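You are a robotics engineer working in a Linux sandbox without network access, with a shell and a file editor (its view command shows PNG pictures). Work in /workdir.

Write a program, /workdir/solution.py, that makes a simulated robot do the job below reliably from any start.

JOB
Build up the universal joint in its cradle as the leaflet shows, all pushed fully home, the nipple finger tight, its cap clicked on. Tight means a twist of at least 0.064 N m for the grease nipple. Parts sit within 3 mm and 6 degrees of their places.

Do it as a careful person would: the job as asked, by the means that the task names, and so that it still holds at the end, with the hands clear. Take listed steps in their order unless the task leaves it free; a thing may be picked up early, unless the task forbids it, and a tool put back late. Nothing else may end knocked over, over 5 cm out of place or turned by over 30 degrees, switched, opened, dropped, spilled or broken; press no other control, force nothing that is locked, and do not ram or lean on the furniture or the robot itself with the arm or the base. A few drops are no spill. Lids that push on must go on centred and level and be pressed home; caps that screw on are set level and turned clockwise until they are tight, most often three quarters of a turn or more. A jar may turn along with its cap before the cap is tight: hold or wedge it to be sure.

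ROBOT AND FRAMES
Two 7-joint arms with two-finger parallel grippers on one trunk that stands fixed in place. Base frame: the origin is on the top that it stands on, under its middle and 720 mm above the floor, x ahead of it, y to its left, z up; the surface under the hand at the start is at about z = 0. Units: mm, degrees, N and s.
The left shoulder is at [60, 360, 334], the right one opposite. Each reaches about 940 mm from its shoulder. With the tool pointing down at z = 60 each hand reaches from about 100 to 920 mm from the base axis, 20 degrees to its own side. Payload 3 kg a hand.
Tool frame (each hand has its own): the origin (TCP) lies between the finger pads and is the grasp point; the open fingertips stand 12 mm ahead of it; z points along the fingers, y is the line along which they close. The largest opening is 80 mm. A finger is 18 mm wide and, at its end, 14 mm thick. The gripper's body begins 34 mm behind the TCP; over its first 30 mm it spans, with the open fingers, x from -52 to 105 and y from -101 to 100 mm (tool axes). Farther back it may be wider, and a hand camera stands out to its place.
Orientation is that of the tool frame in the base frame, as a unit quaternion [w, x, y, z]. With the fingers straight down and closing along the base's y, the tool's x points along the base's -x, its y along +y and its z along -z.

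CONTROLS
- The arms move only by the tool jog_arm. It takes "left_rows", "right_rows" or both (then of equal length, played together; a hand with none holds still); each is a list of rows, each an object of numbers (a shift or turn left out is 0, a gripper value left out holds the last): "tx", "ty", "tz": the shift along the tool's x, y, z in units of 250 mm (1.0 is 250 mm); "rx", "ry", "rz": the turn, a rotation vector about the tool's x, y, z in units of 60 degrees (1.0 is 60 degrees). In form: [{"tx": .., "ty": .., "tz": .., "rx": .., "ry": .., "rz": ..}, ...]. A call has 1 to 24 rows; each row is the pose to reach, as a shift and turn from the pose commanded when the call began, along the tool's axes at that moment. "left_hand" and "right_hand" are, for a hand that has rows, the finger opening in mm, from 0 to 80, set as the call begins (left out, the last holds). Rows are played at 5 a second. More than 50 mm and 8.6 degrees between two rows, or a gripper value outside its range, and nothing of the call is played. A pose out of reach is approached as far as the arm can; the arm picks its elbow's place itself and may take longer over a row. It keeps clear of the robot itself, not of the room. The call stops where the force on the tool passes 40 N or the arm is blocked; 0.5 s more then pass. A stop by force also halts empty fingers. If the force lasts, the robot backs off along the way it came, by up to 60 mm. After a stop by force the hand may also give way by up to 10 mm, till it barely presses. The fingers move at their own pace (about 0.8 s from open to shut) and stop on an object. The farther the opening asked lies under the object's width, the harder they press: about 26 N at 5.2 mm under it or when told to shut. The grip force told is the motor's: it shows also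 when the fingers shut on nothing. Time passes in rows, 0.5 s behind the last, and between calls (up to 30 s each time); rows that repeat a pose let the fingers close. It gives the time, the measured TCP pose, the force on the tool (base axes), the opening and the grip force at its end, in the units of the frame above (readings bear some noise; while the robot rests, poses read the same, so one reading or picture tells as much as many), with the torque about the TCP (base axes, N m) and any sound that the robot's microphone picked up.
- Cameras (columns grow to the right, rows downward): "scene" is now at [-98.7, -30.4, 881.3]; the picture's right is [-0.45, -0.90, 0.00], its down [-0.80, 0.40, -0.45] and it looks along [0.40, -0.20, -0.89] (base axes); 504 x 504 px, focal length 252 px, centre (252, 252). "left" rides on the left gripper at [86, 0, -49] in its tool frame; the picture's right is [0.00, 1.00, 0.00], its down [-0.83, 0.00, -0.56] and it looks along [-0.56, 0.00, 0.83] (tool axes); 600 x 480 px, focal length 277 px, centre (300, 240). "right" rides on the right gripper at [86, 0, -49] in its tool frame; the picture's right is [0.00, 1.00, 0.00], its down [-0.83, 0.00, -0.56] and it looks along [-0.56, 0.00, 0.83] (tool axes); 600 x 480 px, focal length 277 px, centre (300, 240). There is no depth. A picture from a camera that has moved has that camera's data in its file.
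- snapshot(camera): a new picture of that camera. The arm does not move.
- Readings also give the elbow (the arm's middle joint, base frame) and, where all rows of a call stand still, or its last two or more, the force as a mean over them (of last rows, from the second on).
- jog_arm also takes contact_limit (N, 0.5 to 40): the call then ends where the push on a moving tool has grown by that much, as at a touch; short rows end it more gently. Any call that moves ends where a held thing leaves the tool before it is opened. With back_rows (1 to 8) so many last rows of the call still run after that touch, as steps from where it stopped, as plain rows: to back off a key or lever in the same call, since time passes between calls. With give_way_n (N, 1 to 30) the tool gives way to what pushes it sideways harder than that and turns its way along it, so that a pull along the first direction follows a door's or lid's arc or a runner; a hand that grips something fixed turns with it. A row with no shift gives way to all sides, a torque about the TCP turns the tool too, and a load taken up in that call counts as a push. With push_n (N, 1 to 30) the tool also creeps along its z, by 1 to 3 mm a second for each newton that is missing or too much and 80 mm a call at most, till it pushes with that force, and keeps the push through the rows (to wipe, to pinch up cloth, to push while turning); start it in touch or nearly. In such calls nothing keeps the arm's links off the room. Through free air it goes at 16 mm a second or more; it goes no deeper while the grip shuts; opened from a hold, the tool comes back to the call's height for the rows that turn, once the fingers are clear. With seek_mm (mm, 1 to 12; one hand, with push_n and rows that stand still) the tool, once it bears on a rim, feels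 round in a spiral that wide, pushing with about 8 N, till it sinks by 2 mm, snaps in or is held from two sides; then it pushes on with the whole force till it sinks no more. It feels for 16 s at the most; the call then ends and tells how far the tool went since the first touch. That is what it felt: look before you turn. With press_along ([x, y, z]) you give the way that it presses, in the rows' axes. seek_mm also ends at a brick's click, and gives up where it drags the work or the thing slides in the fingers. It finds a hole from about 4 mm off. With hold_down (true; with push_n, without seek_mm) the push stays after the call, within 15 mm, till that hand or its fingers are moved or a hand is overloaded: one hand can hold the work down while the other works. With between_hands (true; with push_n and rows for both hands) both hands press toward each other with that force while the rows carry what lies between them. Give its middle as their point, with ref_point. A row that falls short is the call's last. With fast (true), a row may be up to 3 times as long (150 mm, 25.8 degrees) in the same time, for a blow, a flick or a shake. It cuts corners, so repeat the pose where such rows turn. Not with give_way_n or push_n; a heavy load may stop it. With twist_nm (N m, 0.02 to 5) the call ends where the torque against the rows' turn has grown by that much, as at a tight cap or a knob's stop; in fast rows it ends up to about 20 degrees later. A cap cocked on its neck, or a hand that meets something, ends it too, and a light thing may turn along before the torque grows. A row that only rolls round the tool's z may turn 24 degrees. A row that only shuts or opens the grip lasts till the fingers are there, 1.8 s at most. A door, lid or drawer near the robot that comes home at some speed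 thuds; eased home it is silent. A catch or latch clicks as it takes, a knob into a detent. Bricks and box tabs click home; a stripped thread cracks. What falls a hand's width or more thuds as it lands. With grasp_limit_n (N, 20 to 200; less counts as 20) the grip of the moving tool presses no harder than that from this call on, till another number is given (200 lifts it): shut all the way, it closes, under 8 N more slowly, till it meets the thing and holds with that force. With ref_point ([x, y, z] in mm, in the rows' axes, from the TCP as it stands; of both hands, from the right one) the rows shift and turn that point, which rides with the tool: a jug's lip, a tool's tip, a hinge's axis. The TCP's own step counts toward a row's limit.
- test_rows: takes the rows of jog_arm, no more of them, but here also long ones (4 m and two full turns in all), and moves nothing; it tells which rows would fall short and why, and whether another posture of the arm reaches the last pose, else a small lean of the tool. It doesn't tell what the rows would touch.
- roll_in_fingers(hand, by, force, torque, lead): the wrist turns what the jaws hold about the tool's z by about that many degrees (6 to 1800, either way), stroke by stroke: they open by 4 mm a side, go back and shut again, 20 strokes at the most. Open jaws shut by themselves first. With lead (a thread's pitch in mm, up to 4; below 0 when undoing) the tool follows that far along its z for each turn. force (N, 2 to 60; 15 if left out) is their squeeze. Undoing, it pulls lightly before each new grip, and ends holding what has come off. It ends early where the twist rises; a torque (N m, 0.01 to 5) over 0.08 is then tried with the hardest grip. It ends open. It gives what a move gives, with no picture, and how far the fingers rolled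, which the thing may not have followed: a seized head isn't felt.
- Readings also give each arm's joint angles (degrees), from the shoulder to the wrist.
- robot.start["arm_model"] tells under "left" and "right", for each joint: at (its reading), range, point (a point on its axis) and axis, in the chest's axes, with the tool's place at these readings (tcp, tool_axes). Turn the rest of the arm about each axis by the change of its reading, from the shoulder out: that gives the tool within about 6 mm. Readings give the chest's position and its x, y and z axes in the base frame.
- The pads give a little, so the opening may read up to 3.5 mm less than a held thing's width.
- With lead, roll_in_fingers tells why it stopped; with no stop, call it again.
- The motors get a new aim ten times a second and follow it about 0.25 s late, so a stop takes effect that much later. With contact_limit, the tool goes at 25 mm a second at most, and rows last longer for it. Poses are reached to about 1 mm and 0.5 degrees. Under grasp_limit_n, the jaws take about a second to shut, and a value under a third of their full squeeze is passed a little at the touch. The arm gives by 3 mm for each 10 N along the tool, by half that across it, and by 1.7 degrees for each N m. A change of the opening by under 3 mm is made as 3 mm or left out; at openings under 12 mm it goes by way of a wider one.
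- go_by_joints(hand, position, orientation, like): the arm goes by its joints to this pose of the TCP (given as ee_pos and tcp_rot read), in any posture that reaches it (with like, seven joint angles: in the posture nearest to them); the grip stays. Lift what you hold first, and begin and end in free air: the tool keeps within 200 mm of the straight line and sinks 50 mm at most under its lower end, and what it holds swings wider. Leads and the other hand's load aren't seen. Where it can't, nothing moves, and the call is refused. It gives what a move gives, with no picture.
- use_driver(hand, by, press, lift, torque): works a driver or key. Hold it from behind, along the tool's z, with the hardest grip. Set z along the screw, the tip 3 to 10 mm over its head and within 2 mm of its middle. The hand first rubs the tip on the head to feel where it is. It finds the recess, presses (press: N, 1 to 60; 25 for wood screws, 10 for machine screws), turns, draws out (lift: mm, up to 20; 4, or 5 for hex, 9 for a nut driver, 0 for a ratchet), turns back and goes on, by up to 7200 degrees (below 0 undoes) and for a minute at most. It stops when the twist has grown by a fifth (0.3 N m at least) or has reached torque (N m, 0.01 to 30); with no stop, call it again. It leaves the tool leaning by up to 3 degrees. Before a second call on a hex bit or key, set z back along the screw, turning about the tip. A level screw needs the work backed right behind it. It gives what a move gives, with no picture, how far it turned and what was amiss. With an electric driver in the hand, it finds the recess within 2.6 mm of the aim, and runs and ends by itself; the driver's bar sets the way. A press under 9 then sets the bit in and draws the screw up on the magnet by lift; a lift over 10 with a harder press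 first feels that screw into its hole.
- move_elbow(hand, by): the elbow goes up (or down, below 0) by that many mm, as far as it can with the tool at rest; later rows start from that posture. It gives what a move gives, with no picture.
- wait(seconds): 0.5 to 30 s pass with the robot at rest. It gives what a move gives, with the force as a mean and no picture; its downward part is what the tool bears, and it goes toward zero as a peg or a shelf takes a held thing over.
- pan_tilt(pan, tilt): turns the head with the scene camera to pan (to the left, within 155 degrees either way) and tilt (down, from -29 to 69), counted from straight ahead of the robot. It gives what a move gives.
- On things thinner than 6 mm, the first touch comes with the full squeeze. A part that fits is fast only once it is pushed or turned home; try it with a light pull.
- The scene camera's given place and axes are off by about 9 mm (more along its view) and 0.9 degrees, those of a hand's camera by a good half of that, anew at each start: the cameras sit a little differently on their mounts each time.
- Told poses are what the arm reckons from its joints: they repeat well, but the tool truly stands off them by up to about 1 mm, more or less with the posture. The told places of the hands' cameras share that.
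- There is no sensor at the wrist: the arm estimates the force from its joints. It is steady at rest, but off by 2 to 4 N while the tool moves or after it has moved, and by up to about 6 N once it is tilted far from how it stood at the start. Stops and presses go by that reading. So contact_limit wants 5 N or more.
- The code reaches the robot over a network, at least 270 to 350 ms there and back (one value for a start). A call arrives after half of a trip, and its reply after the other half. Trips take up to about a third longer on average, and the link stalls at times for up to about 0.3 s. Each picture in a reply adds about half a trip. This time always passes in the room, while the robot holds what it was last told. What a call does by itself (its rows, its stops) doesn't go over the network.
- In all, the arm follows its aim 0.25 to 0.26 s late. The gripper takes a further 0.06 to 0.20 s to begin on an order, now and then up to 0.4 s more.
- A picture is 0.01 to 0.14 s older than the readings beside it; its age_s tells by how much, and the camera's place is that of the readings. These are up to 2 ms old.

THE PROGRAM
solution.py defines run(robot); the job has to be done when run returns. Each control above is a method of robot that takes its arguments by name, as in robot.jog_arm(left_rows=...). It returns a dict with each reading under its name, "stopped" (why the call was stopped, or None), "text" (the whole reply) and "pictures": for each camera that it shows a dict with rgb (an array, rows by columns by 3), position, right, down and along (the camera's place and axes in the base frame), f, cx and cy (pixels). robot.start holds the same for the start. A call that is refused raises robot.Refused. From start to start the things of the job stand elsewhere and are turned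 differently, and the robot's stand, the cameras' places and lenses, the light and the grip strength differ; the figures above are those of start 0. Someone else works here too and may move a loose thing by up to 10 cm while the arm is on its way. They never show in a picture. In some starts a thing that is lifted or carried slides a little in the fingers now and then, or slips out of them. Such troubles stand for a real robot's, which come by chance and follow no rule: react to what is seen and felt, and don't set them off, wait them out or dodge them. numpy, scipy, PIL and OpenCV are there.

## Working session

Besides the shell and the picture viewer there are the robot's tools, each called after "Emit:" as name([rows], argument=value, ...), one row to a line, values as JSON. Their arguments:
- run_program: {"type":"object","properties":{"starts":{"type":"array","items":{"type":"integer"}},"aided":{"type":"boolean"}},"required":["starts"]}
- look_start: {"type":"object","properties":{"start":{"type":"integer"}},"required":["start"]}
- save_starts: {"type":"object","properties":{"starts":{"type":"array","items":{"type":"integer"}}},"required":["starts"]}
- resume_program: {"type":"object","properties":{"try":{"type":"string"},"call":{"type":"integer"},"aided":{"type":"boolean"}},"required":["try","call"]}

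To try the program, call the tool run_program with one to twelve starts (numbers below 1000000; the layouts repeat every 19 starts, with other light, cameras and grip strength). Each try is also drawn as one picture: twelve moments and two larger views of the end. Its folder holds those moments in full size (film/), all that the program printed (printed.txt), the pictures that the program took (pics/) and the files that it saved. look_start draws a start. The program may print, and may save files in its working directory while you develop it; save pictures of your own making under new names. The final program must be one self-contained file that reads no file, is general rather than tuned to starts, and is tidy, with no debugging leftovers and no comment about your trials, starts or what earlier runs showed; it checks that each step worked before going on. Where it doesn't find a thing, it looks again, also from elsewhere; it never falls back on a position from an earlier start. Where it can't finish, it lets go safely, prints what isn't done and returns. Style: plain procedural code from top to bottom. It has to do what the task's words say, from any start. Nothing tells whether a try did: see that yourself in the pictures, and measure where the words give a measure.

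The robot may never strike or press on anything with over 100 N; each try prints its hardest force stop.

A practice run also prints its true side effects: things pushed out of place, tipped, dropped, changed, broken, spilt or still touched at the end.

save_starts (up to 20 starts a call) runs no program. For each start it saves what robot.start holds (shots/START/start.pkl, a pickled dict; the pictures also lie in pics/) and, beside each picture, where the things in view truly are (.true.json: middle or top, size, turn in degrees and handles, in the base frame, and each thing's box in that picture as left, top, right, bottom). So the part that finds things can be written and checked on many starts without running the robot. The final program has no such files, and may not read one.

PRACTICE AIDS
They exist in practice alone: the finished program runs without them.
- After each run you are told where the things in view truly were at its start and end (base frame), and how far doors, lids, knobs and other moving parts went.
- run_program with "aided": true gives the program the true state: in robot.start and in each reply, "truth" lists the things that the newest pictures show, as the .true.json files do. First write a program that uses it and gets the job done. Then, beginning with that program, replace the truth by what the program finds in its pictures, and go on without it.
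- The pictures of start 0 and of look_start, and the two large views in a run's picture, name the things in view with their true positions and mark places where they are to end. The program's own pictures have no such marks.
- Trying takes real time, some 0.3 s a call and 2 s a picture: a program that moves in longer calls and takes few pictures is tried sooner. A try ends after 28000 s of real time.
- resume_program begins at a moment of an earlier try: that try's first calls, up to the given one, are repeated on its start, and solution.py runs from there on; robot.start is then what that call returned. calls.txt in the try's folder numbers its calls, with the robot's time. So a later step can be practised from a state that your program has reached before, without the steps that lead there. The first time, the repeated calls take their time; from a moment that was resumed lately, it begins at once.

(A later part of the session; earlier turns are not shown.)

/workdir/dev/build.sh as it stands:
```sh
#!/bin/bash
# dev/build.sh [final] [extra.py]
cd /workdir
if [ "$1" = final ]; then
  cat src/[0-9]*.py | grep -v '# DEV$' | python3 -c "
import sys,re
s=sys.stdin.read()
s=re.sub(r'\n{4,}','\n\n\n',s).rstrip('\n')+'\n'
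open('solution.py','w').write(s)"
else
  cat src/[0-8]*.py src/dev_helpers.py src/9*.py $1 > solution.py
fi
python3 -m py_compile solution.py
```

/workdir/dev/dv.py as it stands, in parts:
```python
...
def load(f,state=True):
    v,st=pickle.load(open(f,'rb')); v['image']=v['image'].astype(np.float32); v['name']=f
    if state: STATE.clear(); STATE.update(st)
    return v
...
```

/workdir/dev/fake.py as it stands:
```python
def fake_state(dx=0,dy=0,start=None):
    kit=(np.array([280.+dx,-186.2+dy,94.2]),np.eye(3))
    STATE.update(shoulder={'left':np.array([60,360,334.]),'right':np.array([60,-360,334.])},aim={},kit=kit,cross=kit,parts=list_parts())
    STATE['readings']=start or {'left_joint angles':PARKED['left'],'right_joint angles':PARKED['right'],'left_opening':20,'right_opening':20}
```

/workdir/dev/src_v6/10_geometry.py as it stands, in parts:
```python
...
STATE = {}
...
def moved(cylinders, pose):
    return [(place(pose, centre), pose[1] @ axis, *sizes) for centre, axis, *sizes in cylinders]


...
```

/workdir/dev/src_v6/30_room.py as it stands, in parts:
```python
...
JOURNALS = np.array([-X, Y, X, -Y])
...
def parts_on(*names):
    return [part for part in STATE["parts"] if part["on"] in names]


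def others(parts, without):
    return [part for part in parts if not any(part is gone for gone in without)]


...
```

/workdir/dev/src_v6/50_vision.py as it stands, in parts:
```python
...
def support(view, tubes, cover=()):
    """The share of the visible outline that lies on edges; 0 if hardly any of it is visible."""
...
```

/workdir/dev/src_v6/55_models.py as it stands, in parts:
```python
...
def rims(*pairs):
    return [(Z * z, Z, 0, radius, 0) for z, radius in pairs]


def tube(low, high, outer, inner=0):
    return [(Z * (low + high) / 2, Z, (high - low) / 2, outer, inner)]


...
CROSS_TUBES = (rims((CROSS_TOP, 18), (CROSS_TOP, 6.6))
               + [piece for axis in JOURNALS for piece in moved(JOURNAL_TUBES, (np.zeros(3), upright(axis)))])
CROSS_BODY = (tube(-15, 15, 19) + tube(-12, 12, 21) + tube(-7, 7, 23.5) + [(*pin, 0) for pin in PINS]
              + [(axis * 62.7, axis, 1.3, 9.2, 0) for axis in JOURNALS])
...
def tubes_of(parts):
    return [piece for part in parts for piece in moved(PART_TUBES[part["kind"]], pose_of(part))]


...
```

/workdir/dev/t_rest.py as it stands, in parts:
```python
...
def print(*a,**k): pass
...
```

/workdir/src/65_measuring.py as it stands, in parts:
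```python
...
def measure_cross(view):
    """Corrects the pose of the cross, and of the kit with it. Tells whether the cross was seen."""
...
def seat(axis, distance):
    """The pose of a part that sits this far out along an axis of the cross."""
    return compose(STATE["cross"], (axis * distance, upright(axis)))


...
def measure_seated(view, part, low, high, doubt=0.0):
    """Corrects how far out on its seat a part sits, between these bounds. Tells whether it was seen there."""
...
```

```bash
cd /workdir; cat src/50_vision.py src/55_models.py src/60_finding.py
```

```text
# ---------------------------------------------------------------- seeing
# Things are modelled as tubes (centre, axis, half length, outer radius, inner radius), a tube of no length
# being a rim. They are found by laying the rims and the sides of the tubes on the edges in a picture.

NOMINAL_MOUNT = (np.array([86.0, 0.0, -49.3]), about(Y, -34.2) @ about(Z, 90))

# Edges of a finger in the tool frame, y counted from the face of its pad.
FINGER_EDGES = np.array([[(8.6, 9.5, -4), (8.6, 9.5, 9)], [(8.6, 2, 10), (8.6, 12, 10)],
                         [(8.6, 1.5, -5), (8.6, 8, -5)], [(-8.6, 1.5, -5), (-8.6, 7, -5)]])
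FINGER_HULLS = ([(x, y, z) for x in (-9, 9) for y in (0, 14.5) for z in (-5, 10.5)],
                [(x, y, z) for x in (-10.5, 10.5) for y, z in ((9, -5), (15, -5), (28, -20), (8, -34), (28, -34))])


def told_camera(picture):
    axes = np.array([picture["right"], picture["down"], picture["along"]], float).T
    return np.array(picture["position"], float), Rotation.from_matrix(axes).as_matrix()


def view_of(camera, picture):
    view = {"camera": camera, "tool": told_camera(picture), "focal": picture["f"],
            "middle": np.array([picture["cx"], picture["cy"]]) - 0.5,
            "image": cv2.GaussianBlur(np.asarray(picture["rgb"], np.float32), (0, 0), 0.6)}
    if camera in HANDS:
        view["tool"] = shifted(compose(view["tool"], inverse(NOMINAL_MOUNT)), -STATE["told offset"][camera])
        view["opening"] = float(reading(camera, "opening"))
    return view


def take_view(robot, camera):
    view = view_of(camera, robot.snapshot(camera=camera)["pictures"][camera])
    keep(view)  # DEV
    return view


def camera_of(view):
    return compose(view["tool"], STATE["mount"][view["camera"]])


def project(view, points):
    local = place(inverse(camera_of(view)), points)
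    return local[..., :2] / np.maximum(local[..., 2:], 1.0) * view["focal"] + view["middle"]


def sample(image, pixels):
    """Values of an image at an array of pixels; black outside it."""
    flat = np.clip(pixels.reshape(-1, 2), -9, 9999).astype(np.float32)
    grid = np.resize(flat, (len(flat) // 1000 + 1, 1000, 2))
    values = cv2.remap(image, grid, None, cv2.INTER_LINEAR).reshape(-1, image.shape[2])
    return values[:len(flat)].reshape(pixels.shape[:-1] + image.shape[2:])


def fill_hull(mask, view, corners, value):
    if place(inverse(camera_of(view)), corners)[:, 2].min() > 15:
        cv2.fillConvexPoly(mask, cv2.convexHull(project(view, corners).round().astype(np.int32)), value)


def in_sight(view, pixels):
    """Which pixels lie in the picture and clear of the fingers."""
    if "clear" not in view:
        clear = np.zeros(view["image"].shape[:2], np.uint8)
        clear[3:-3, 3:-3] = 1
        for side, hull in itertools.product((-1, 1), FINGER_HULLS):
            fill_hull(clear, view, place(view["tool"], (np.array(hull) + Y * view["opening"] / 2) * [1, side, 1]), 0)
        view["clear"] = cv2.erode(clear, np.ones((3, 3), np.uint8)).astype(np.float32)[..., None]
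    return sample(view["clear"], pixels)[..., 0] > 0.9


def hidden(points, eye, tubes):
    """Which points cannot be seen from the eye for these tubes."""
    centre, axis, half, outer, inner = (np.array(column, float) for column in zip(*tubes))
    start, ray = points[:, None] - centre, (eye - points)[:, None]
    along, rate = (start * axis).sum(-1), (ray * axis).sum(-1) + 1e-9
    ends = (np.multiply.outer([-1, 1], np.maximum(half - 0.1, 0))[:, None] - along) / rate
    first, last = np.maximum(ends.min(axis=0), 0), np.minimum(ends.max(axis=0), 1)
    start, ray = start - along[..., None] * axis, ray - rate[..., None] * axis
    nearest = np.clip(-(start * ray).sum(-1) / ((ray * ray).sum(-1) + 1e-9), first, last)
    radii = [length(start + ray * t[..., None]) for t in (nearest, first, last)]
    return ((first < last) & (radii[0] < outer - 0.1) & (np.maximum(radii[1], radii[2]) > inner + 0.1)).any(axis=1)


def outline(view, tubes, cover=()):
    """Points and directions of what can be seen of the rims and of the sides of the tubes."""
    eye = camera_of(view)[0]
    points, tangents = [np.zeros((0, 3))], [np.zeros((0, 3))]
    for centre, axis, half, radius, _ in tubes:
        sideways = eye - centre - axis * ((eye - centre) @ axis) + 1e-6
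        near, side = unit(sideways), unit(np.cross(axis, sideways))
        spacing = max(length(eye - centre) / 90, 0.8)
        if half == 0:
            angles = np.linspace(0, 2 * np.pi, 2 * int(np.pi * radius / spacing) + 8, endpoint=False)
            radial = np.outer(np.cos(angles), near) + np.outer(np.sin(angles), side)
            points.append(centre + radius * radial)
            tangents.append(np.cross(axis, radial))
        elif length(sideways) > radius:
            cosine = radius / length(sideways)
            run = np.outer(np.linspace(0.8 - half, half - 0.8, int(2 * half / spacing) + 2), axis)
            for sine in (-np.sqrt(1 - cosine ** 2), np.sqrt(1 - cosine ** 2)):
                points.append(centre + run + radius * (cosine * near + sine * side))
                tangents.append(np.tile(axis, (len(run), 1)))
    points, tangents = np.vstack(points), np.vstack(tangents)
    seen = in_sight(view, project(view, points)) & ~hidden(points, eye, list(tubes) + list(cover))
    return points[seen], tangents[seen]


def silhouette(view, tubes, cover=()):
    """Points that show inside the shape of a part, and points that show just round it."""
    eye, centre = camera_of(view)[0], np.mean([piece[0] for piece in tubes], axis=0)
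    size = max(length(middle - centre) + np.hypot(half, outer) for middle, _, half, outer, _ in tubes) + 5
    points = place((centre, upright(unit(centre - eye))), grid((size, size, 0), size / 14))
    points = points[in_sight(view, project(view, points))]
    inside, near, around = (hidden(2 * points - eye, eye, [(middle, axis, half + by, outer + by, inner and inner - by)
                                                           for middle, axis, half, outer, inner in tubes if half])
                            for by in (-0.3, 1.5, 5))
    if cover:
        inside &= ~hidden(points + unit(eye - centre) * (size - 5) * 0.8, eye, cover)
    return points[inside], points[around & ~near]


def normals_of(view, points, tangents):
    return unit(project(view, points + 0.1 * tangents) - project(view, points))[..., ::-1] * [1, -1]


def find_edges(view, points, tangents, reach):
    """For each point, the best edge across its line within reach: its pixel, its normal and a weight."""
    pixels, normals = project(view, points), normals_of(view, points, tangents)
    across = np.arange(-reach - 1, reach + 1.01, 0.5)
    comb = pixels[:, None] + across[:, None] * normals[:, None]
    profile = sum(sample(view["image"], comb + k * normals[:, None, ::-1] * [1, -1]) for k in (-1.5, 0, 1.5)) / 3
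    slope = length(profile[:, 2:] - profile[:, :-2])
    before, at, after = slope[:, :-2], slope[:, 1:-1], slope[:, 2:]
    score = np.where((at > before) & (at >= after), np.sqrt(at) * np.exp(-(across[2:-2] / reach) ** 2), 0)
    best = np.arange(len(points)), score.argmax(axis=1)
    offset = across[2:-2][best[1]] + 0.25 * (before - after)[best] / np.minimum((before - 2 * at + after)[best], -1e-6)
    weight = np.where(score[best] > 0, np.clip(at[best] / 15, 0, 1), 0)
    return pixels + np.clip(offset, -reach, reach)[:, None] * normals, normals, weight


def misfit(view, points, edges):
    return ((project(view, points) - edges[0]) * edges[1]).sum(axis=1) * edges[2]


def support(view, tubes, cover=()):
    """The share of the visible outline that lies on edges; 0 if hardly any of it is visible."""
    points, tangents = outline(view, tubes, cover)
    if len(points) < 5:
        return 0.0
    pixels, _, weight = find_edges(view, points, tangents, 2.5)
    return float(np.mean((length(pixels - project(view, points)) < 1.2) * np.clip(weight * 2.5 - 0.5, 0, 1)))


def edge_scores(view, points, tangents, blur):
    """For many sets of points, how strongly edges run through them in the directions of the tangents."""
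    if blur not in view:
        gx, gy = (cv2.Sobel(view["image"], cv2.CV_32F, *order) / 8 for order in ((1, 0), (0, 1)))
        xx, yy, xy = (gx * gx).sum(-1), (gy * gy).sum(-1), (gx * gy).sum(-1)
        field = np.dstack([xx - yy, 2 * xy]) / (xx + yy + view.get("grain", 30))[..., None]
        view[blur] = cv2.GaussianBlur(field, (0, 0), blur)
    normals = normals_of(view, points, tangents)
    doubled = np.stack([normals[..., 0] ** 2 - normals[..., 1] ** 2, 2 * normals[..., 0] * normals[..., 1]], axis=-1)
    return (sample(view[blur], project(view, points)) * doubled).sum(axis=-1).mean(axis=-1)


def grid(spans, steps):
    """All offsets within these spans."""
    counts = np.floor_divide(spans, steps)
    return np.array(list(itertools.product(*(np.arange(-count, count + 1) for count in counts)))) * steps


def search_pose(views, tubes, poses, shifts, cover=(), blur=1.0, reluctance=0.0, kind=None):
    """Tries each pose of a model at all shifts. Gives the one that matches the pictures best, and its score.

    With the kind of a part, its colour counts as well as its outline.
    """
    best, best_score = poses[0], -1.0
    for pose in poses:
        scores = -reluctance * (length(shifts) + length(turn_vector(pose[1] @ poses[0][1].T)) / 4)
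        for view in views:
            points, tangents = outline(view, moved(tubes, pose), cover)
            if len(points) < 8:
                scores -= 1
                continue
            thin = len(points) // 200 + 1
            scores += edge_scores(view, points[::thin] + shifts[:, None], tangents[::thin], blur)
            if kind in COLOURFUL:
                scores += 0.5 * colour_contrast(view, kind, pose, cover, shifts)
        if scores.max() > best_score:
            best, best_score = shifted(pose, shifts[scores.argmax()]), scores.max()
    return best, best_score


def nudged(pose, change):
    return compose(pose, (change[:3], turn(change[3:])))


def fit_pose(views, tubes, pose, spread, cover=(), reaches=(4, 2.5, 1.5), prior=None):
    """Refines the pose of a model. Spread tells how far it may shift and turn from the prior, in its own axes."""
    prior = prior or pose
    shift, axes = compose(inverse(prior), pose)
    change = np.r_[shift, turn_vector(axes)]
    for reach in reaches:
        pose = nudged(prior, change)
        found = []
        for view in views:
            points, tangents = outline(view, moved(tubes, pose), cover)
            if len(points):
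                found.append((view, place(inverse(pose), points), find_edges(view, points, tangents, reach)))

        def residuals(trial):
            errors = np.concatenate([[0]] + [misfit(view, place(nudged(prior, trial), local), edges)
                                             for view, local, edges in found])
            return np.r_[softened(errors, reach / 4), trial / spread]

        change = least_squares(residuals, change, max_nfev=6).x
    return nudged(prior, change)


def softened(errors, scale):
    """Residuals in which far edges count for little."""
    return np.sign(errors) * scale * np.sqrt(np.log1p((errors / scale) ** 2))


def finger_outline(view):
    ends = FINGER_EDGES + Y * view["opening"] / 2
    points = np.vstack([np.linspace(a, b, 10) * [1, side, 1] for side in (-1, 1) for a, b in ends])
    tangents = np.vstack([np.tile(unit(b - a), (10, 1)) for side in (-1, 1) for a, b in ends])
    return place(view["tool"], points), tangents @ view["tool"][1].T


# ---------------------------------------------------------------- what things look like

def rims(*pairs):
    return [(Z * z, Z, 0, radius, 0) for z, radius in pairs]


def tube(low, high, outer, inner=0):
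    return [(Z * (low + high) / 2, Z, (high - low) / 2, outer, inner)]


def ring(half, outer, inner):
    return tube(-half, half, outer, inner) + rims(*itertools.product((-half, half), (outer, inner)))


JOURNAL_TUBES = tube(9.5, 30.5, 15) + tube(30.5, 61.5, 11) + rims((30.5, 15), (30.5, 11), (61.5, 11), (64, 9.2))
CROSS_TUBES = (rims((CROSS_TOP, 18), (CROSS_TOP, 6.6))
               + [piece for axis in JOURNALS for piece in moved(JOURNAL_TUBES, (np.zeros(3), upright(axis)))])
CROSS_BODY = (tube(-15, 15, 19) + tube(-12, 12, 21) + tube(-7, 7, 23.5) + [(*pin, 0) for pin in PINS]
              + [(axis * 62.7, axis, 1.3, 9.2, 0) for axis in JOURNALS])
CRADLE_TUBES = rims((BOARD_TOP + 6, 42))
PART_TUBES = {"dust ring": ring(2.5, 18, 11.3),
              "seal": ring(3, 17.5, 11.3),
              "cup": tube(-12.7, 12.7, 19) + rims((-13.5, 18.2), (-13.5, 14.3), (-12.7, 19), (9, 19), (13.5, 18.2)),
              "nipple": (tube(-12.5, -5, 5.8) + tube(-5, 2.5, 7.3) + tube(3, 12.5, 2.4)
                         + rims((-13, 5.8), (3, 7.15), (3, 4.2), (9.9, 3.4), (13, 2.4))),
              "cap": tube(-7, 4.8, 7) + tube(4.8, 7, 5.6) + rims((-7, 7.1), (4.8, 7.1), (7, 5.6))}

# Weights of red, green and blue that bring out a colour. The grey of a cup only stands out against the board.
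TINTS = {"red": (1.0, -1.5, 0.0), "blue": (-1.0, 0.0, 1.0), "yellow": (-0.35, 1.7, -1.35),
         "warm": (0.5, 0.5, -1.0), "grey": (-0.5, -0.5, 1.0)}
TINT_RANGE = {"yellow": (0.09, 0.205), "red": (-0.02, 0.2), "grey": (-0.115, -0.08)}
COLOUR = {"dust ring": "yellow", "seal": "red", "cup": "grey", "nipple": "yellow", "cap": "yellow"}
COLOURFUL = ("dust ring", "seal", "nipple", "cap")


def tint(view, colour, points):
    """How much of a colour the picture shows at these points."""
    if colour not in view:
        view[colour] = (view["image"] @ np.float32(TINTS[colour]) / (view["image"].sum(axis=-1) + 30))[..., None]
    return sample(view[colour], project(view, points))[..., 0]


def colour_contrast(view, kind, pose, cover=(), shifts=np.zeros((1, 3))):
    """For each shift of a part, by how much (up to 1) it has more of its colour than what lies round it."""
    shares = []
    for points in silhouette(view, moved(PART_TUBES[kind], pose), cover):
        tints = tint(view, COLOUR[kind], points[::len(points) // 80 + 1] + shifts[:, None]) if len(points) else [[0]]
        shares.append(np.interp(tints, TINT_RANGE[COLOUR[kind]], (0, 1)).mean(axis=1))
    return shares[0] - shares[1]


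def is_seen(view, kind, pose, cover, least):
    """Whether a picture shows a part in this pose: by its outline, and by this much of its colour if it has one."""
    share = support(view, moved(PART_TUBES[kind], pose), cover)
    evidence = colour_contrast(view, kind, pose, cover)[0] if kind in COLOURFUL else share
    print(f'      support {share:.2f} contrast {evidence:.2f}')  # DEV
    shown(view, moved(PART_TUBES[kind], pose), cover)  # DEV
    return share > 0.4 and evidence > least


def circle(radius, count):
    return about(Z, np.arange(count) * 360 / count) @ (X * radius)


def tubes_of(parts):
    return [piece for part in parts for piece in moved(PART_TUBES[part["kind"]], pose_of(part))]


def known_tubes(without=()):
    return moved(CROSS_TUBES + CROSS_BODY, STATE["cross"]) + tubes_of(others(parts_on("kit", "cross"), without))


def with_image(view, image, **more):
    more['n'] = view.get('n')  # DEV
    kept = {key: view[key] for key in ("camera", "tool", "focal", "middle", "opening")}
    return {**kept, "image": np.float32(image), **more}


def deglared(view, kind):
    """A copy of a view in which, for a dust ring, glare has the colour of brass."""
    image = view["image"].copy()
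    if kind == "dust ring":
        image[..., 2] *= np.interp(image[..., :2].min(axis=-1), (210, 235), (1, 0.5))
    return with_image(view, image)


def wiped(view, kind, tubes):
    """A copy of a view without these tubes. For a cup, which has no colour to go by, only strong edges count."""
    known = np.zeros(view["image"].shape[:2], np.uint8)
    for centre, axis, half, radius, _ in tubes:
        rim = centre + circle(radius + 1, 12) @ upright(axis).T
        fill_hull(known, view, np.vstack([rim + axis * (half + 1), rim - axis * (half + 1)]), 1)
    image = cv2.inpaint(deglared(view, kind)["image"].astype(np.uint8), known, 3, cv2.INPAINT_TELEA)
    return with_image(view, image, grain=200 if kind == "cup" else 30)


def cross_model():
    """The cross and the parts that are home on it, in its own frame."""
    fitted = [part for part in parts_on("cross") if part["home"]]
    return CROSS_TUBES + moved(tubes_of(fitted), inverse(STATE["cross"]))


def cross_cover():
    """What else may hide the edges of the cross."""
    loose = [part for part in parts_on("cross", *HANDS) if not part["home"]]
    return moved(CROSS_BODY, STATE["cross"]) + tubes_of(loose)


# ---------------------------------------------------------------- finding the kit

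def spot_kit(view):
    """A rough pose of the kit, from the blue foot of its cradle and its row of red seals; None if they do not show."""
    spots = grid((500, 800, 0), 6) + [550, 0, BOARD_THICKNESS - BOARD_TOP]
    foot = spots[:, None] + Z * (BOARD_TOP + 6)
    blue = tint(view, "blue", foot + circle(28, 8)).mean(axis=1) - tint(view, "blue", foot + circle(58, 8)).mean(axis=1)
    best = np.argsort(-blue)[:300]
    turns = about(Z, np.arange(0, 360, 1.5))
    seals = np.array(HOLDERS["seal"]) + Z * 7
    row = np.vstack([seals, (seals[1:] + seals[:-1]) / 2])
    red = tint(view, "red", spots[best, None, None] + row @ turns.transpose(0, 2, 1))
    stripes = np.sort(red[..., :4])[..., 1:].mean(axis=-1) - red[..., 4:].mean(axis=-1)
    score = stripes + np.minimum(blue[best, None], 0.12) * 2
    spot, yaw = np.unravel_index(score.argmax(), score.shape)
    print('spot_kit', spots[best[spot]], yaw * 1.5, blue[best[spot]], stripes[spot, yaw])  # DEV
    if blue[best[spot]] > 0.05 and stripes[spot, yaw] > 0.12:
        return spots[best[spot]], turns[yaw]
    return None


def look_from_above(robot, hands, targets, openings=itertools.repeat(None)):
    """Pictures of (point, distance) targets, all taken with the tool turned the same, handy way."""
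    options = []
    for hand, yaw, pitch, lean in itertools.product(hands, range(0, 360, 30), (10, 34, 52), (-25, 0, 25)):
        axes = about(Z, yaw) @ DOWN @ about(X, lean) @ about(Y, pitch)
        eye, sight = compose((np.zeros(3), axes), STATE["mount"][hand])
        stroke = [(point - sight @ [0, -0.08 * distance, distance] - eye, axes) for point, distance in targets]
        bonus = angle_between(axes[:, 2], -Z) / 150 - angle_between(sight[:, 2], -Z) / 120
        if ground_gap(balls_of(tool_frames(stroke), [np.vstack([HAND_BALLS, finger_balls(80)])])).min() > 15:
            options += [(merit + bonus, *rest) for merit, *rest in ranked(hand, [stroke[:1] + stroke], [80])]
    hand, stroke = begin_best(robot, options)
    views = []
    for pose, opening in zip(stroke[1:] if hand else [], openings):
        if pose is not stroke[0] or opening is not None:
            move(robot, hand, (pose, 25), (pose, 25), (pose, 25), opening=opening)
        views.append(take_view(robot, hand))
    return views


def fit_mount(views, cross_views, reaches):
    """Corrects where a camera sits on its hand, from its pictures of the fingers and of the cross."""
    hand, cross = views[0]["camera"], STATE["cross"]
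    shift, axes = compose(inverse(NOMINAL_MOUNT), STATE["mount"][hand])
    change = np.r_[shift, turn_vector(axes), np.zeros(6)]
    spread = np.array([6, 6, 6, 0.4, 0.4, 0.4, 9, 9, 5, 0.1, 0.1, 5])

    def adopt(trial):
        STATE["mount"][hand], STATE["cross"] = nudged(NOMINAL_MOUNT, trial[:6]), nudged(cross, trial[6:])

    for reach in reaches:
        fingers = [(view, finger_outline(view)[0], find_edges(view, *finger_outline(view), reach)) for view in views]
        crosses = []
        for view in cross_views:
            view.pop("clear", None)
            points, tangents = outline(view, moved(CROSS_TUBES, STATE["cross"]), cross_cover())
            crosses.append((view, place(inverse(STATE["cross"]), points), find_edges(view, points, tangents, reach)))

        def residuals(trial):
            adopt(trial)
            errors = [misfit(view, points, edges) for view, points, edges in fingers]
            errors += [misfit(view, place(STATE["cross"], local), edges) for view, local, edges in crosses]
            return np.r_[softened(np.concatenate(errors), reach / 4), trial / spread]

        change = least_squares(residuals, change, max_nfev=8).x
        adopt(change)
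    print('   mount', hand, change.round(2))  # DEV


def search_cross(view, span):
    """Looks for the cross up to this far from where it was thought to be."""
    turned = [spun(STATE["cross"], yaw) for yaw in sorted(range(-span // 4, span // 4 + 1, 3), key=abs)]
    STATE["cross"] = search_pose([view], cross_model() + CRADLE_TUBES, turned, grid((span, span, 0), 3), blur=2.0)[0]


def calibrate(robot, hand):
    """Measures the camera's place on the hand, and the pose of the cross. Gives an overview, or None if it fails."""
    centre, own_side = STATE["cross"][0], -Y @ MIRROR[hand]
    targets = [(centre + own_side * 70, 350), (centre, 250), (centre + X * 45, 200), (centre - own_side * 35, 185)]
    views = look_from_above(robot, [hand], targets, (80, 55, 20, 70))
    if not views:
        return None
    STATE["mount"][hand] = NOMINAL_MOUNT
    shifts, scores = grid((15, 15, 15), 1.5), 0
    for view in views:
        points, tangents = finger_outline(view)
        scores = scores + edge_scores(view, points - (shifts @ view["tool"][1].T)[:, None], tangents, 1.5)
    STATE["mount"][hand] = shifted(NOMINAL_MOUNT, shifts[scores.argmax()])
    fit_mount(views, [], (5, 3))
    search_cross(views[1], 60)
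    fit_mount(views, views, (6, 4, 2.5, 1.5))
    # Each arm is a little off in its own way, so the kit is put halfway between what the two have measured.
    STATE["kit"] = (STATE["cross"][0] + (STATE["cross"][0] if hand == "right" else centre)) / 2, STATE["cross"][1]
    supports = [support(view, moved(CROSS_TUBES, STATE["cross"]), cross_cover()) for view in views]
    print('   calibrated', hand, STATE["cross"][0].round(2), turn_vector(STATE["cross"][1]).round(2), np.round(supports, 2))  # DEV
    return views[0] if min(supports) > 0.4 else None


def find_kit(robot):
    """Finds the kit with the head's camera and measures it with those of both hands. Gives their overviews."""
    for pan in (None, 0, -35, 35, -15):
        if pan is None:
            view = view_of("scene", robot.start["pictures"]["scene"])
        else:
            STATE["readings"] = robot.pan_tilt(pan=pan, tilt=60)
            view = take_view(robot, "scene")
        STATE["kit"] = STATE["cross"] = spot_kit(view)
        if STATE["kit"] is not None:
            overviews = list(itertools.takewhile(bool, (calibrate(robot, hand) for hand in HANDS[::-1])))
            if len(overviews) == len(HANDS):
                return overviews
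    return []
```

```bash
cd /workdir; dev/build.sh; grep -ah "seated v[0-9]* cup" runs/04[0-2]_*/log.txt runs/03[5-9]_*/log.txt | awk '{print $(NF-2)}' | sort -n | uniq -c | head -30; cat dev/dv.py | head -40; grep -ah "seated v[0-9]* cap" runs/04[0-2]_*/log.txt runs/03[5-9]_*/log.txt | awk '{print $(NF-6)}' | sort -n | tr '\n' ' '
```

```text
      1 0.45
      1 0.56
      1 0.58
      1 0.63
      1 0.67
      1 0.68
      1 0.71
      1 0.72
      4 0.73
      2 0.74
      4 0.75
      5 0.76
      6 0.77
      6 0.78
     11 0.79
      7 0.80
     26 0.81
     29 0.82
     22 0.83
     34 0.84
     36 0.85
     40 0.86
     39 0.87
     31 0.88
     17 0.89
     23 0.90
      8 0.91
     10 0.92
     11 0.93
      7 0.94
import sys,pickle,glob,time,os
for f in sorted(glob.glob('/workdir/src/[0-8]*.py'))+['/workdir/src/dev_helpers.py','/workdir/dev/fake.py']: exec(compile(open(f).read(),f,'exec'))
np.set_printoptions(precision=3,suppress=True,linewidth=200)
def old_view(f,h):
    p,r,t=pickle.load(open(f,'rb')); STATE['readings']=r; v=view_of(h,p); v['name']=f; return v
def start_offsets(s):
    st=pickle.load(open(f'/workdir/shots/{s}/start.pkl','rb')); STATE['readings']=st
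    STATE['told offset']={h:compose(told_camera(st['pictures'][h]),inverse(NOMINAL_MOUNT))[0]-reading(h,'ee_pos') for h in HANDS}
    STATE['mount']={h:NOMINAL_MOUNT for h in HANDS};STATE['mount']['scene']=(np.zeros(3),np.eye(3)); return st
def load(f,state=True):
    v,st=pickle.load(open(f,'rb')); v['image']=v['image'].astype(np.float32); v['name']=f
    if state: STATE.clear(); STATE.update(st)
    return v
def draw(v,*sets,sc=3,box=None,size=None,gam=.7,text=None):
    im=(255*(np.clip(v['image'],0,255)[:,:,::-1]/255.)**gam).astype(np.uint8)
    U=[project(v,P) for P in sets if len(P)]
    if box is None and size and U:
        c=(U[0].min(0)+U[0].max(0))/2; r=max((U[0].max(0)-U[0].min(0)).max()/2*1.25,25); box=[c[0]-r,c[1]-r,c[0]+r,c[1]+r]
    if box is None: box=[0,0,600,480]
    if size: sc=size/(box[2]-box[0])
    M=np.array([[sc,0,-box[0]*sc],[0,sc,-box[1]*sc]]); im=cv2.warpAffine(im,M,(round((box[2]-box[0])*sc),round((box[3]-box[1])*sc)),flags=cv2.INTER_CUBIC)
    for u,c in zip(U,((0,255,0),(255,0,255),(255,255,0))):
        for x,y in (u-box[:2])*sc: cv2.circle(im,(int(x*8),int(y*8)),7,c,-1,cv2.LINE_AA,3)
    cv2.putText(im,text or os.path.basename(v.get('name',''))[:-4],(3,12),0,.45,(0,255,255),1)
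    return im
def sheet(ims,cols,name='/workdir/m1.png'):
    H=max(i.shape[0] for i in ims);W=max(i.shape[1] for i in ims); M=np.zeros(((len(ims)+cols-1)//cols*H,cols*W,3),np.uint8)
    for k,i in enumerate(ims): M[k//cols*H:k//cols*H+i.shape[0],k%cols*W:k%cols*W+i.shape[1]]=i
    cv2.imwrite(name,M)
32.86 32.98 33.27 33.65 33.75 33.75 33.8 33.83 33.85 33.86 33.9 33.91 33.92 33.94 33.99 34.01 34.03 34.04 34.05 34.06 34.09 34.13 34.15 34.22 34.24 34.26 34.26 34.3 34.32 34.32 34.37 34.39 34.4 34.42 34.44 34.46 34.47 34.47 34.48 34.49 34.49 34.5 34.53 34.53 34.56 34.57 34.58 34.61 34.65 34.66 34.67 34.71 34.75 34.77 34.92 34.94 35.27 35.28 35.75 35.97 36.7 37.64 
```

```bash
cd /workdir; cat > dev/t_negcup.py <<'EOF'
exec(open('/workdir/dev/dv.py').read())
import builtins,io,contextlib,re
def shown(*a,**k): pass
out=[]
for run in sorted(glob.glob('runs/042_start*')):
    L=open(run+'/log.txt',errors='ignore').read()
    ns=[int(n) for n in re.findall(r'seated v(\d+) seal',L)]
    n=[k for k in set(ns) if ns.count(k)>=4]
    for k in n:
        for ax in JOURNALS:
            v=load(f'{run}/v{k:03d}.pkl')
            if any(p['kind']=='cup' and p['on']=='cross' for p in STATE['parts']): continue
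            part={'kind':'cup','on':None,'seat':ax,'pose':None}
            with contextlib.redirect_stdout(io.StringIO()) as o:
                measure_cross(v); measure_seated(v,part,54,80.5)
            m=re.search(r'seated.*\] ([\d.]+) tilt.*support ([\d.]+)',o.getvalue())
            out.append((float(m[2]),float(m[1])))
builtins.print(sorted(out)[::-1])
EOF
python3 dev/t_negcup.py; grep -an "support 0.\(45\|56\|58\|63\|67\)" runs/04[0-2]_*/log.txt runs/03[5-9]_*/log.txt | grep "seated v[0-9]* cup"; grep -an "seated v[0-9]* cap" runs/042_*/log.txt; grep -an "taken to.*snap" runs/042*/log.txt
```

```text
[(0.49, 54.25), (0.47, 53.94), (0.44, 54.0), (0.43, 53.89), (0.42, 54.54), (0.42, 54.15), (0.41, 54.5), (0.41, 53.87), (0.39, 54.24), (0.39, 53.85), (0.38, 54.09), (0.38, 53.89), (0.38, 53.87), (0.37, 53.97), (0.36, 54.22), (0.36, 54.17), (0.36, 54.02), (0.35, 54.71), (0.35, 54.39), (0.35, 54.11), (0.35, 53.94), (0.35, 53.91), (0.35, 53.72), (0.34, 54.14), (0.32, 54.1), (0.32, 53.95), (0.31, 54.03), (0.31, 53.96), (0.31, 53.9), (0.31, 53.66), (0.3, 54.1), (0.3, 53.99), (0.3, 53.77), (0.29, 54.38), (0.29, 54.08), (0.29, 54.03), (0.29, 53.98), (0.29, 53.98), (0.29, 53.84), (0.28, 53.76), (0.27, 54.13), (0.27, 53.96), (0.27, 53.93), (0.27, 53.89), (0.27, 53.77), (0.26, 54.18), (0.26, 53.72), (0.25, 53.8)]
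runs/042_start3003/log.txt:692:   seated v114 cup [-1. -0. -0.] 54.9 tilt 0.4      support 0.56 contrast 0.56
runs/042_start3003/log.txt:718:   seated v118 cup [-1. -0. -0.] 54.73 tilt 0.6      support 0.67 contrast 0.67
runs/042_start3003/log.txt:722:   seated v119 cup [-1. -0. -0.] 54.7 tilt 0.8      support 0.58 contrast 0.58
runs/042_start3003/log.txt:752:   seated v124 cup [-1. -0. -0.] 54.82 tilt 0.6      support 0.63 contrast 0.63
runs/035_start30/log.txt:523:   seated v90 cup [1. 0. 0.] 53.74 tilt 0.1      support 0.45 contrast 0.45
runs/042_start3002/log.txt:547:   seated v91 cap [0. 0. 1.] 34.92 tilt 0.3      support 0.82 contrast 1.00
runs/042_start3002/log.txt:562:   seated v93 cap [0. 0. 1.] 34.13 tilt 0.3      support 0.84 contrast 0.89
runs/042_start3003/log.txt:791:   seated v132 cap [0. 0. 1.] 35.75 tilt 0.0      support 0.73 contrast 0.99
runs/042_start3003/log.txt:802:   seated v134 cap [0. 0. 1.] 34.22 tilt 0.6      support 0.67 contrast 0.86
runs/042_start3004/log.txt:593:   seated v95 cap [0. 0. 1.] 35.28 tilt 0.5      support 0.78 contrast 1.00
runs/042_start3004/log.txt:608:   seated v97 cap [0. 0. 1.] 34.65 tilt 0.1      support 0.75 contrast 0.84
runs/042_start3004/log.txt:618:   seated v99 cap [0. 0. 1.] 34.46 tilt 0.2      support 0.76 contrast 0.87
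runs/042_start3004/log.txt:628:   seated v101 cap [0. 0. 1.] 34.5 tilt 0.3      support 0.77 contrast 0.76
runs/042_start3004/log.txt:638:   seated v103 cap [0. 0. 1.] 34.32 tilt 0.2      support 0.71 contrast 0.82
runs/042_start3004/log.txt:648:   seated v105 cap [0. 0. 1.] 34.26 tilt 0.1      support 0.75 contrast 0.88
runs/042_start3005/log.txt:563:   seated v93 cap [0. 0. 1.] 33.9 tilt 0.1      support 0.91 contrast 0.80
runs/042_start3006/log.txt:614:   seated v99 cap [0. 0. 1.] 35.97 tilt 0.6      support 0.71 contrast 1.00
runs/042_start3006/log.txt:629:   seated v101 cap [0. 0. 1.] 34.06 tilt 0.4      support 0.80 contrast 0.82
runs/042_start3010/log.txt:549:   seated v93 cap [0. 0. 1.] 34.04 tilt 0.1      support 0.76 contrast 0.98
runs/042_start3012/log.txt:737:   seated v134 cap [0. 0. 1.] 34.24 tilt 0.4      support 0.71 contrast 0.99
runs/042_start3013/log.txt:639:   seated v107 cap [0. 0. 1.] 37.64 tilt 0.1      support 0.75 contrast 1.00
runs/042_start3013/log.txt:654:   seated v109 cap [0. 0. 1.] 34.05 tilt 0.2      support 0.76 contrast 0.89
runs/042_start3014/log.txt:543:   seated v91 cap [0. 0. 1.] 33.8 tilt 0.3      support 0.87 contrast 0.89
runs/042_start3015/log.txt:541:   seated v91 cap [0. 0. 1.] 34.94 tilt 0.6      support 0.80 contrast 1.00
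runs/042_start3015/log.txt:551:   seated v93 cap [0. 0. 1.] 34.56 tilt 0.5      support 0.71 contrast 1.00
runs/042_start3015/log.txt:566:   seated v95 cap [0. 0. 1.] 34.47 tilt 0.5      support 0.75 contrast 0.90
runs/042_start3015/log.txt:576:   seated v97 cap [0. 0. 1.] 34.42 tilt 0.1      support 0.87 contrast 0.70
runs/042_start3015/log.txt:586:   seated v99 cap [0. 0. 1.] 34.3 tilt 0.0      support 0.90 contrast 0.89
runs/042_start3015/log.txt:596:   seated v101 cap [0. 0. 1.] 33.91 tilt 0.1      support 0.85 contrast 0.54
runs/042_start3017/log.txt:562:   seated v91 cap [0. 0. 1.] 32.86 tilt 0.4      support 0.79 contrast 0.99
runs/042_start3020/log.txt:547:   seated v91 cap [0. 0. 1.] 34.09 tilt 0.2      support 0.76 contrast 0.99
runs/042_start3002/log.txt:544:   taken to 33.51 snap
runs/042_start3003/log.txt:788:   taken to 34.24 snap
runs/042_start3004/log.txt:590:   taken to 34.14 snap
runs/042_start3005/log.txt:560:   taken to 34.19 snap
runs/042_start3006/log.txt:611:   taken to 32.04 snap
runs/042_start3010/log.txt:546:   taken to 33.3 snap
runs/042_start3012/log.txt:734:   taken to 32.97 snap
runs/042_start3013/log.txt:636:   taken to 34.19 snap
runs/042_start3014/log.txt:540:   taken to 33.8 snap
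runs/042_start3015/log.txt:538:   taken to 31.23 snap
runs/042_start3017/log.txt:559:   taken to 33.85 snap
runs/042_start3020/log.txt:544:   taken to 34.39 snap
```

```bash
cd /workdir; sed -n 685,760p runs/042_start3003/log.txt | cut -c1-200 | grep -v "goq\|jog"; python3 dev/show.py 42:3003 3 400 zoom 114 118 119 124
```

```text
   cross v113 [ 330.02 -235.48   94.15] [-0.01  0.15 -0.86] 0.77
   seated v113 nipple [0. 0. 1.] 24.14 tilt 0.4      support 0.87 contrast 0.89
   begin left merit 0.91 at [ 279.4 -205.8  185.4] z [ 0.48 -0.28 -0.83] x [ 0.72 -0.41  0.56]
   cross v114 [ 329.66 -236.13   94.15] [ 0.01 -0.01 -0.87] 0.77
   seated v114 cup [-1. -0. -0.] 54.9 tilt 0.4      support 0.56 contrast 0.56
   cross v114 [ 329.63 -236.13   94.31] [ 0.01 -0.   -0.9 ] 0.77
   seated v114 cup [-0. -1. -0.] 54.76 tilt 0.6      support 0.79 contrast 0.79
   cross v114 [ 329.64 -236.13   94.32] [ 0.  -0.  -0.9] 0.77
   seated v114 cup [1. 0. 0.] 55.01 tilt 0.2      support 0.87 contrast 0.87
   cross v114 [ 329.61 -236.13   94.27] [ 0.    0.01 -0.91] 0.77
   seated v114 cup [0. 1. 0.] 55.08 tilt 0.1      support 0.73 contrast 0.73
STEP cup [-1. -0. -0.] [-1. -0. -0.] None 1135.4 calls 494
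   begin left merit 0.94 at [ 271.7 -202.4  295.6] z [ 0.48 -0.28 -0.83] x [ 0.72 -0.41  0.56]
   kit [ 330.46 -237.15   95.04] [-0.03  0.02  0.08] [0.96]
   begin left merit 0.96 at [ 300.8 -184.9  185.6] z [ 0.28 -0.48 -0.83] x [ 0.41 -0.72  0.56]
   cross v116 [ 329.87 -236.33   94.32] [-0.01 -0.01 -0.87] 0.78
   seated v116 cup [-1. -0. -0.] 54.42 tilt 0.5      support 0.80 contrast 0.80
STEP cup [-1. -0. -0.] [-1. -0. -0.] cross 1155.2 calls 501
   begin left merit 0.97 at [ 247.4 -235.1   97.8] z [ 0. -0. -1.] x [ 1.   -0.02  0.  ]
   cross v117 [ 329.67 -236.12   93.83] [-0.02  0.15 -0.81] 0.75
   pushed to 55.78 [-5.2 -0.8  0.5]
   cross v118 [ 329.81 -236.13   93.88] [-0.02  0.09 -0.79] 0.78
   seated v118 cup [-1. -0. -0.] 54.73 tilt 0.6      support 0.67 contrast 0.67
   begin left merit 0.91 at [ 279.2 -206.5  185.1] z [ 0.48 -0.28 -0.83] x [ 0.72 -0.41  0.56]
   cross v119 [ 329.84 -236.06   94.18] [ 0.01 -0.01 -0.9 ] 0.77
   seated v119 cup [-1. -0. -0.] 54.7 tilt 0.8      support 0.58 contrast 0.58
   cross v119 [ 329.82 -236.06   94.37] [-0.    0.01 -0.92] 0.76
   seated v119 cup [-0. -1. -0.] 54.87 tilt 0.5      support 0.78 contrast 0.78
   cross v119 [ 329.82 -236.05   94.34] [ 0.01  0.   -0.92] 0.77
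   seated v119 cup [1. 0. 0.] 55.17 tilt 0.5      support 0.83 contrast 0.83
   cross v119 [ 329.8  -236.05   94.26] [ 0.01  0.01 -0.92] 0.77
   seated v119 cup [0. 1. 0.] 55.14 tilt 0.2      support 0.73 contrast 0.73
STEP cup [-1. -0. -0.] [-1. -0. -0.] None 1175.0 calls 512
   begin left merit 0.94 at [ 271.9 -202.3  295.6] z [ 0.48 -0.28 -0.83] x [ 0.72 -0.41  0.56]
   kit [ 330.97 -236.68   95.09] [-0.02  0.02 -0.16] [0.94]
   begin left merit 0.96 at [ 301.2 -184.7  185.6] z [ 0.28 -0.48 -0.83] x [ 0.41 -0.72  0.56]
   cross v121 [ 329.75 -236.28   94.28] [-0.01  0.01 -0.87] 0.76
   seated v121 cup [-1. -0. -0.] 54.34 tilt 1.0      support 0.75 contrast 0.75
STEP cup [-1. -0. -0.] [-1. -0. -0.] cross 1194.1 calls 519
   begin left merit 0.97 at [ 247.3 -235.    97.8] z [-0. -0. -1.] x [ 1.   -0.02 -0.  ]
   cross v122 [ 329.86 -236.38   93.91] [-0.02  0.15 -0.86] 0.76
   pushed to 55.56 [-6.8  0.4  0.6]
   cross v123 [ 330.36 -235.99   94.01] [-0.01  0.1  -0.9 ] 0.78
   seated v123 cup [-1. -0. -0.] 54.76 tilt 0.7      support 0.73 contrast 0.73
   begin left merit 0.91 at [ 279.7 -206.3  185.3] z [ 0.48 -0.28 -0.83] x [ 0.72 -0.41  0.56]
   cross v124 [ 330.37 -236.09   94.13] [-0.01  0.01 -1.01] 0.77
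   seated v124 cup [-1. -0. -0.] 54.82 tilt 0.6      support 0.63 contrast 0.63
   cross v124 [ 330.38 -236.09   94.11] [-0.01  0.   -1.  ] 0.77
   seated v124 cup [-0. -1. -0.] 55.04 tilt 0.3      support 0.78 contrast 0.78
   cross v124 [ 330.38 -236.09   94.1 ] [-0.    0.   -1.01] 0.77
   seated v124 cup [1. 0. 0.] 55.28 tilt 0.3      support 0.85 contrast 0.85
   cross v124 [ 330.37 -236.09   94.04] [-0.    0.02 -1.  ] 0.77
   seated v124 cup [0. 1. 0.] 55.23 tilt 0.2      support 0.76 contrast 0.76
STEP cap [0. 0. 1.] None None 1213.6 calls 530
   begin left merit 0.94 at [ 272.5 -202.3  295.3] z [ 0.48 -0.28 -0.83] x [ 0.72 -0.41  0.56]
```

View /workdir/m1.png

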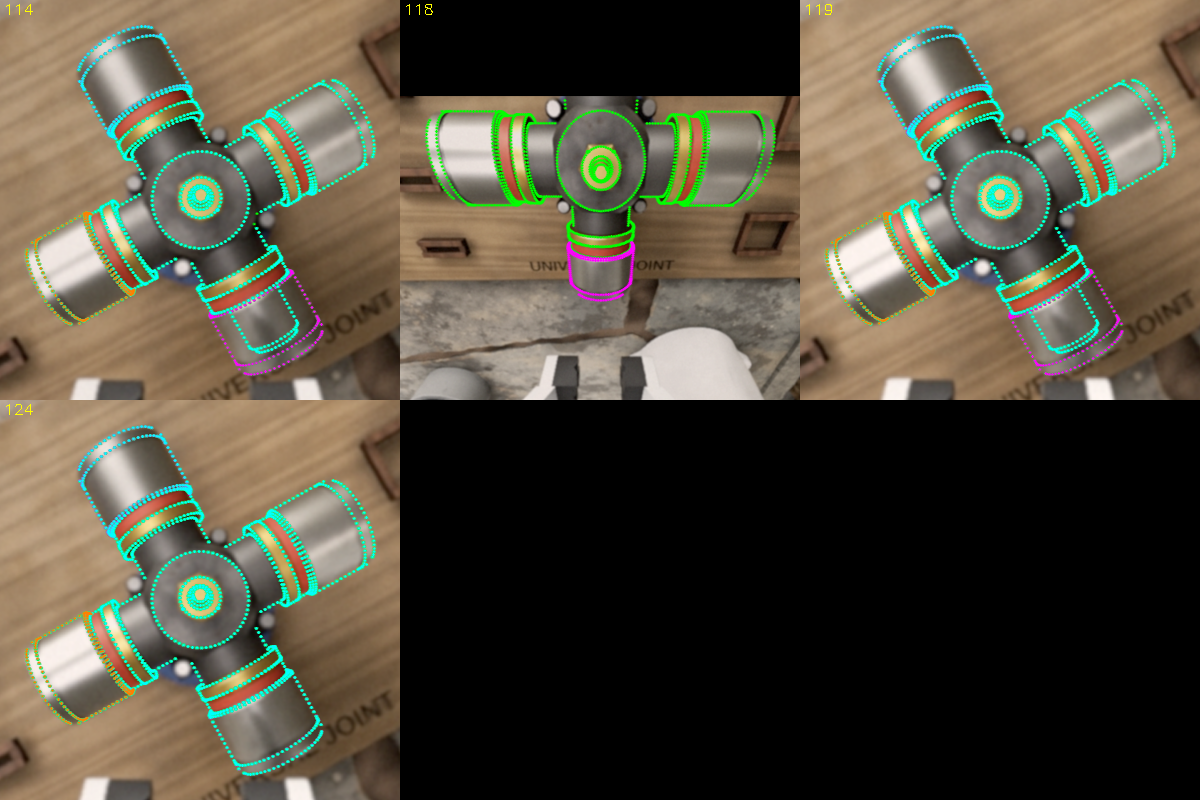

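```bash
cd /workdir; cat > dev/t_negcup.py <<'EOF'
exec(open('/workdir/dev/dv.py').read())
import builtins,io,contextlib,re
def shown(*a,**k): pass
END=tube(45, 61.5, 11) + rims((61.5, 11), (64, 9.2))
pos=[];neg=[]
for run in sorted(glob.glob('runs/042_start*')+glob.glob('runs/035_start*')):
    L=open(run+'/log.txt',errors='ignore').read()
    ns=[int(n) for n in re.findall(r'seated v(\d+) (?:seal|cup)',L)]
    for k in sorted(set(ns)):
        if not (ns.count(k)>=4 or re.search(rf'seated v{k} cup',L)): continue
        for ax in JOURNALS:
            try: v=load(f'{run}/v{k:03d}.pkl')
            except Exception: continue
            on=[p for p in STATE['parts'] if p['kind']=='cup' and p['on']=='cross' and np.array_equal(p['seat'],ax)]
            part=on[0] if on else {'kind':'cup','on':None,'seat':ax,'pose':None}
            with contextlib.redirect_stdout(io.StringIO()) as o:
                measure_cross(v); measure_seated(v,part,54,80.5)
            m=re.search(r'seated.*\] ([\d.]+) tilt.*support ([\d.]+)',o.getvalue())
            cover = moved(CROSS_TUBES + CROSS_BODY, STATE["cross"]) + tubes_of(others(parts_on("cross"), [part]))
            b=support(v,moved(END,seat(ax,0)),cover)
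            if ns.count(k)>=4 or not on or re.search(rf'seated v{k} cup '+re.escape(str(ax)),L):
                (pos if on else neg).append((round(float(m[2])-b,2),float(m[2]),round(b,2),float(m[1]),run[-9:],k))
builtins.print(len(pos),len(neg))
for r in sorted(pos)[:12]: builtins.print('pos',r)
for r in sorted(neg)[::-1][:12]: builtins.print('neg',r)
builtins.print('neg by cup support',sorted(neg,key=lambda r:-r[1])[:8])
EOF
time python3 dev/t_negcup.py; grep -n "ENGAGED =\|^CLEAR\|^TAKEN_TO" src/*.py
```

```text
211 149
pos (0.3, 0.58, 0.28, 54.72, 'start3003', 119)
pos (0.38, 0.58, 0.2, 54.89, 'start3003', 114)
pos (0.4, 0.64, 0.24, 54.81, 'start3003', 124)
pos (0.46, 0.78, 0.32, 55.5, 'start3015', 102)
pos (0.48, 0.68, 0.2, 54.38, 'start3012', 105)
pos (0.48, 0.81, 0.33, 55.36, 'start3015', 83)
pos (0.49, 0.79, 0.3, 55.04, 'start3010', 85)
pos (0.49, 0.85, 0.36, 55.23, 'start3004', 106)
pos (0.52, 0.74, 0.22, 55.96, 'start3006', 66)
pos (0.52, 0.81, 0.29, 54.99, 'start3017', 75)
pos (0.52, 0.81, 0.29, 55.93, 'start3014', 75)
pos (0.52, 0.82, 0.3, 55.26, 'start3006', 102)
neg (0.65, 0.65, 0.0, 55.13, 'start3017', 62)
neg (0.63, 0.73, 0.1, 54.56, 'start3003', 116)
neg (0.59, 0.76, 0.17, 54.42, 'start3003', 121)
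neg (0.59, 0.59, 0.0, 52.25, 'start3002', 66)
neg (0.48, 0.48, 0.0, 51.96, 'start3010', 66)
neg (0.47, 0.47, 0.0, 54.22, '5_start30', 124)
neg (0.46, 0.46, 0.0, 54.27, 'start3013', 62)
neg (0.11, 0.52, 0.41, 75.35, '5_start30', 124)
neg (0.08, 0.6, 0.52, 53.51, 'start3006', 66)
neg (0.0, 0.0, 0.0, 67.25, 'start3006', 67)
neg (-0.02, 0.39, 0.41, 75.91, '5_start30', 125)
neg (-0.06, 0.68, 0.74, 55.11, 'start3006', 66)
neg by cup support [(0.59, 0.76, 0.17, 54.42, 'start3003', 121), (0.63, 0.73, 0.1, 54.56, 'start3003', 116), (-0.06, 0.68, 0.74, 55.11, 'start3006', 66), (0.65, 0.65, 0.0, 55.13, 'start3017', 62), (-0.07, 0.63, 0.7, 54.54, 'start3013', 74), (-0.12, 0.6, 0.72, 54.36, 'start3002', 70), (0.08, 0.6, 0.52, 53.51, 'start3006', 66), (0.59, 0.59, 0.0, 52.25, 'start3002', 66)]
src/70_grips.py:11:CLEAR = {"dust ring": 71.0, "seal": 71.0, "cup": 82.0, "nipple": 35.0, "cap": 47.0}
src/70_grips.py:12:ENGAGED = {"dust ring": 58.7, "seal": 58.7, "cup": 66.0, "nipple": 29.0, "cap": 37.0}
src/70_grips.py:13:TAKEN_TO = {"dust ring": 54.0, "seal": 57.3, "cup": 53.0, "nipple": 25.5, "cap": 28.0}
real	7m10.862s
user	6m15.727s
sys	0m34.271s
```

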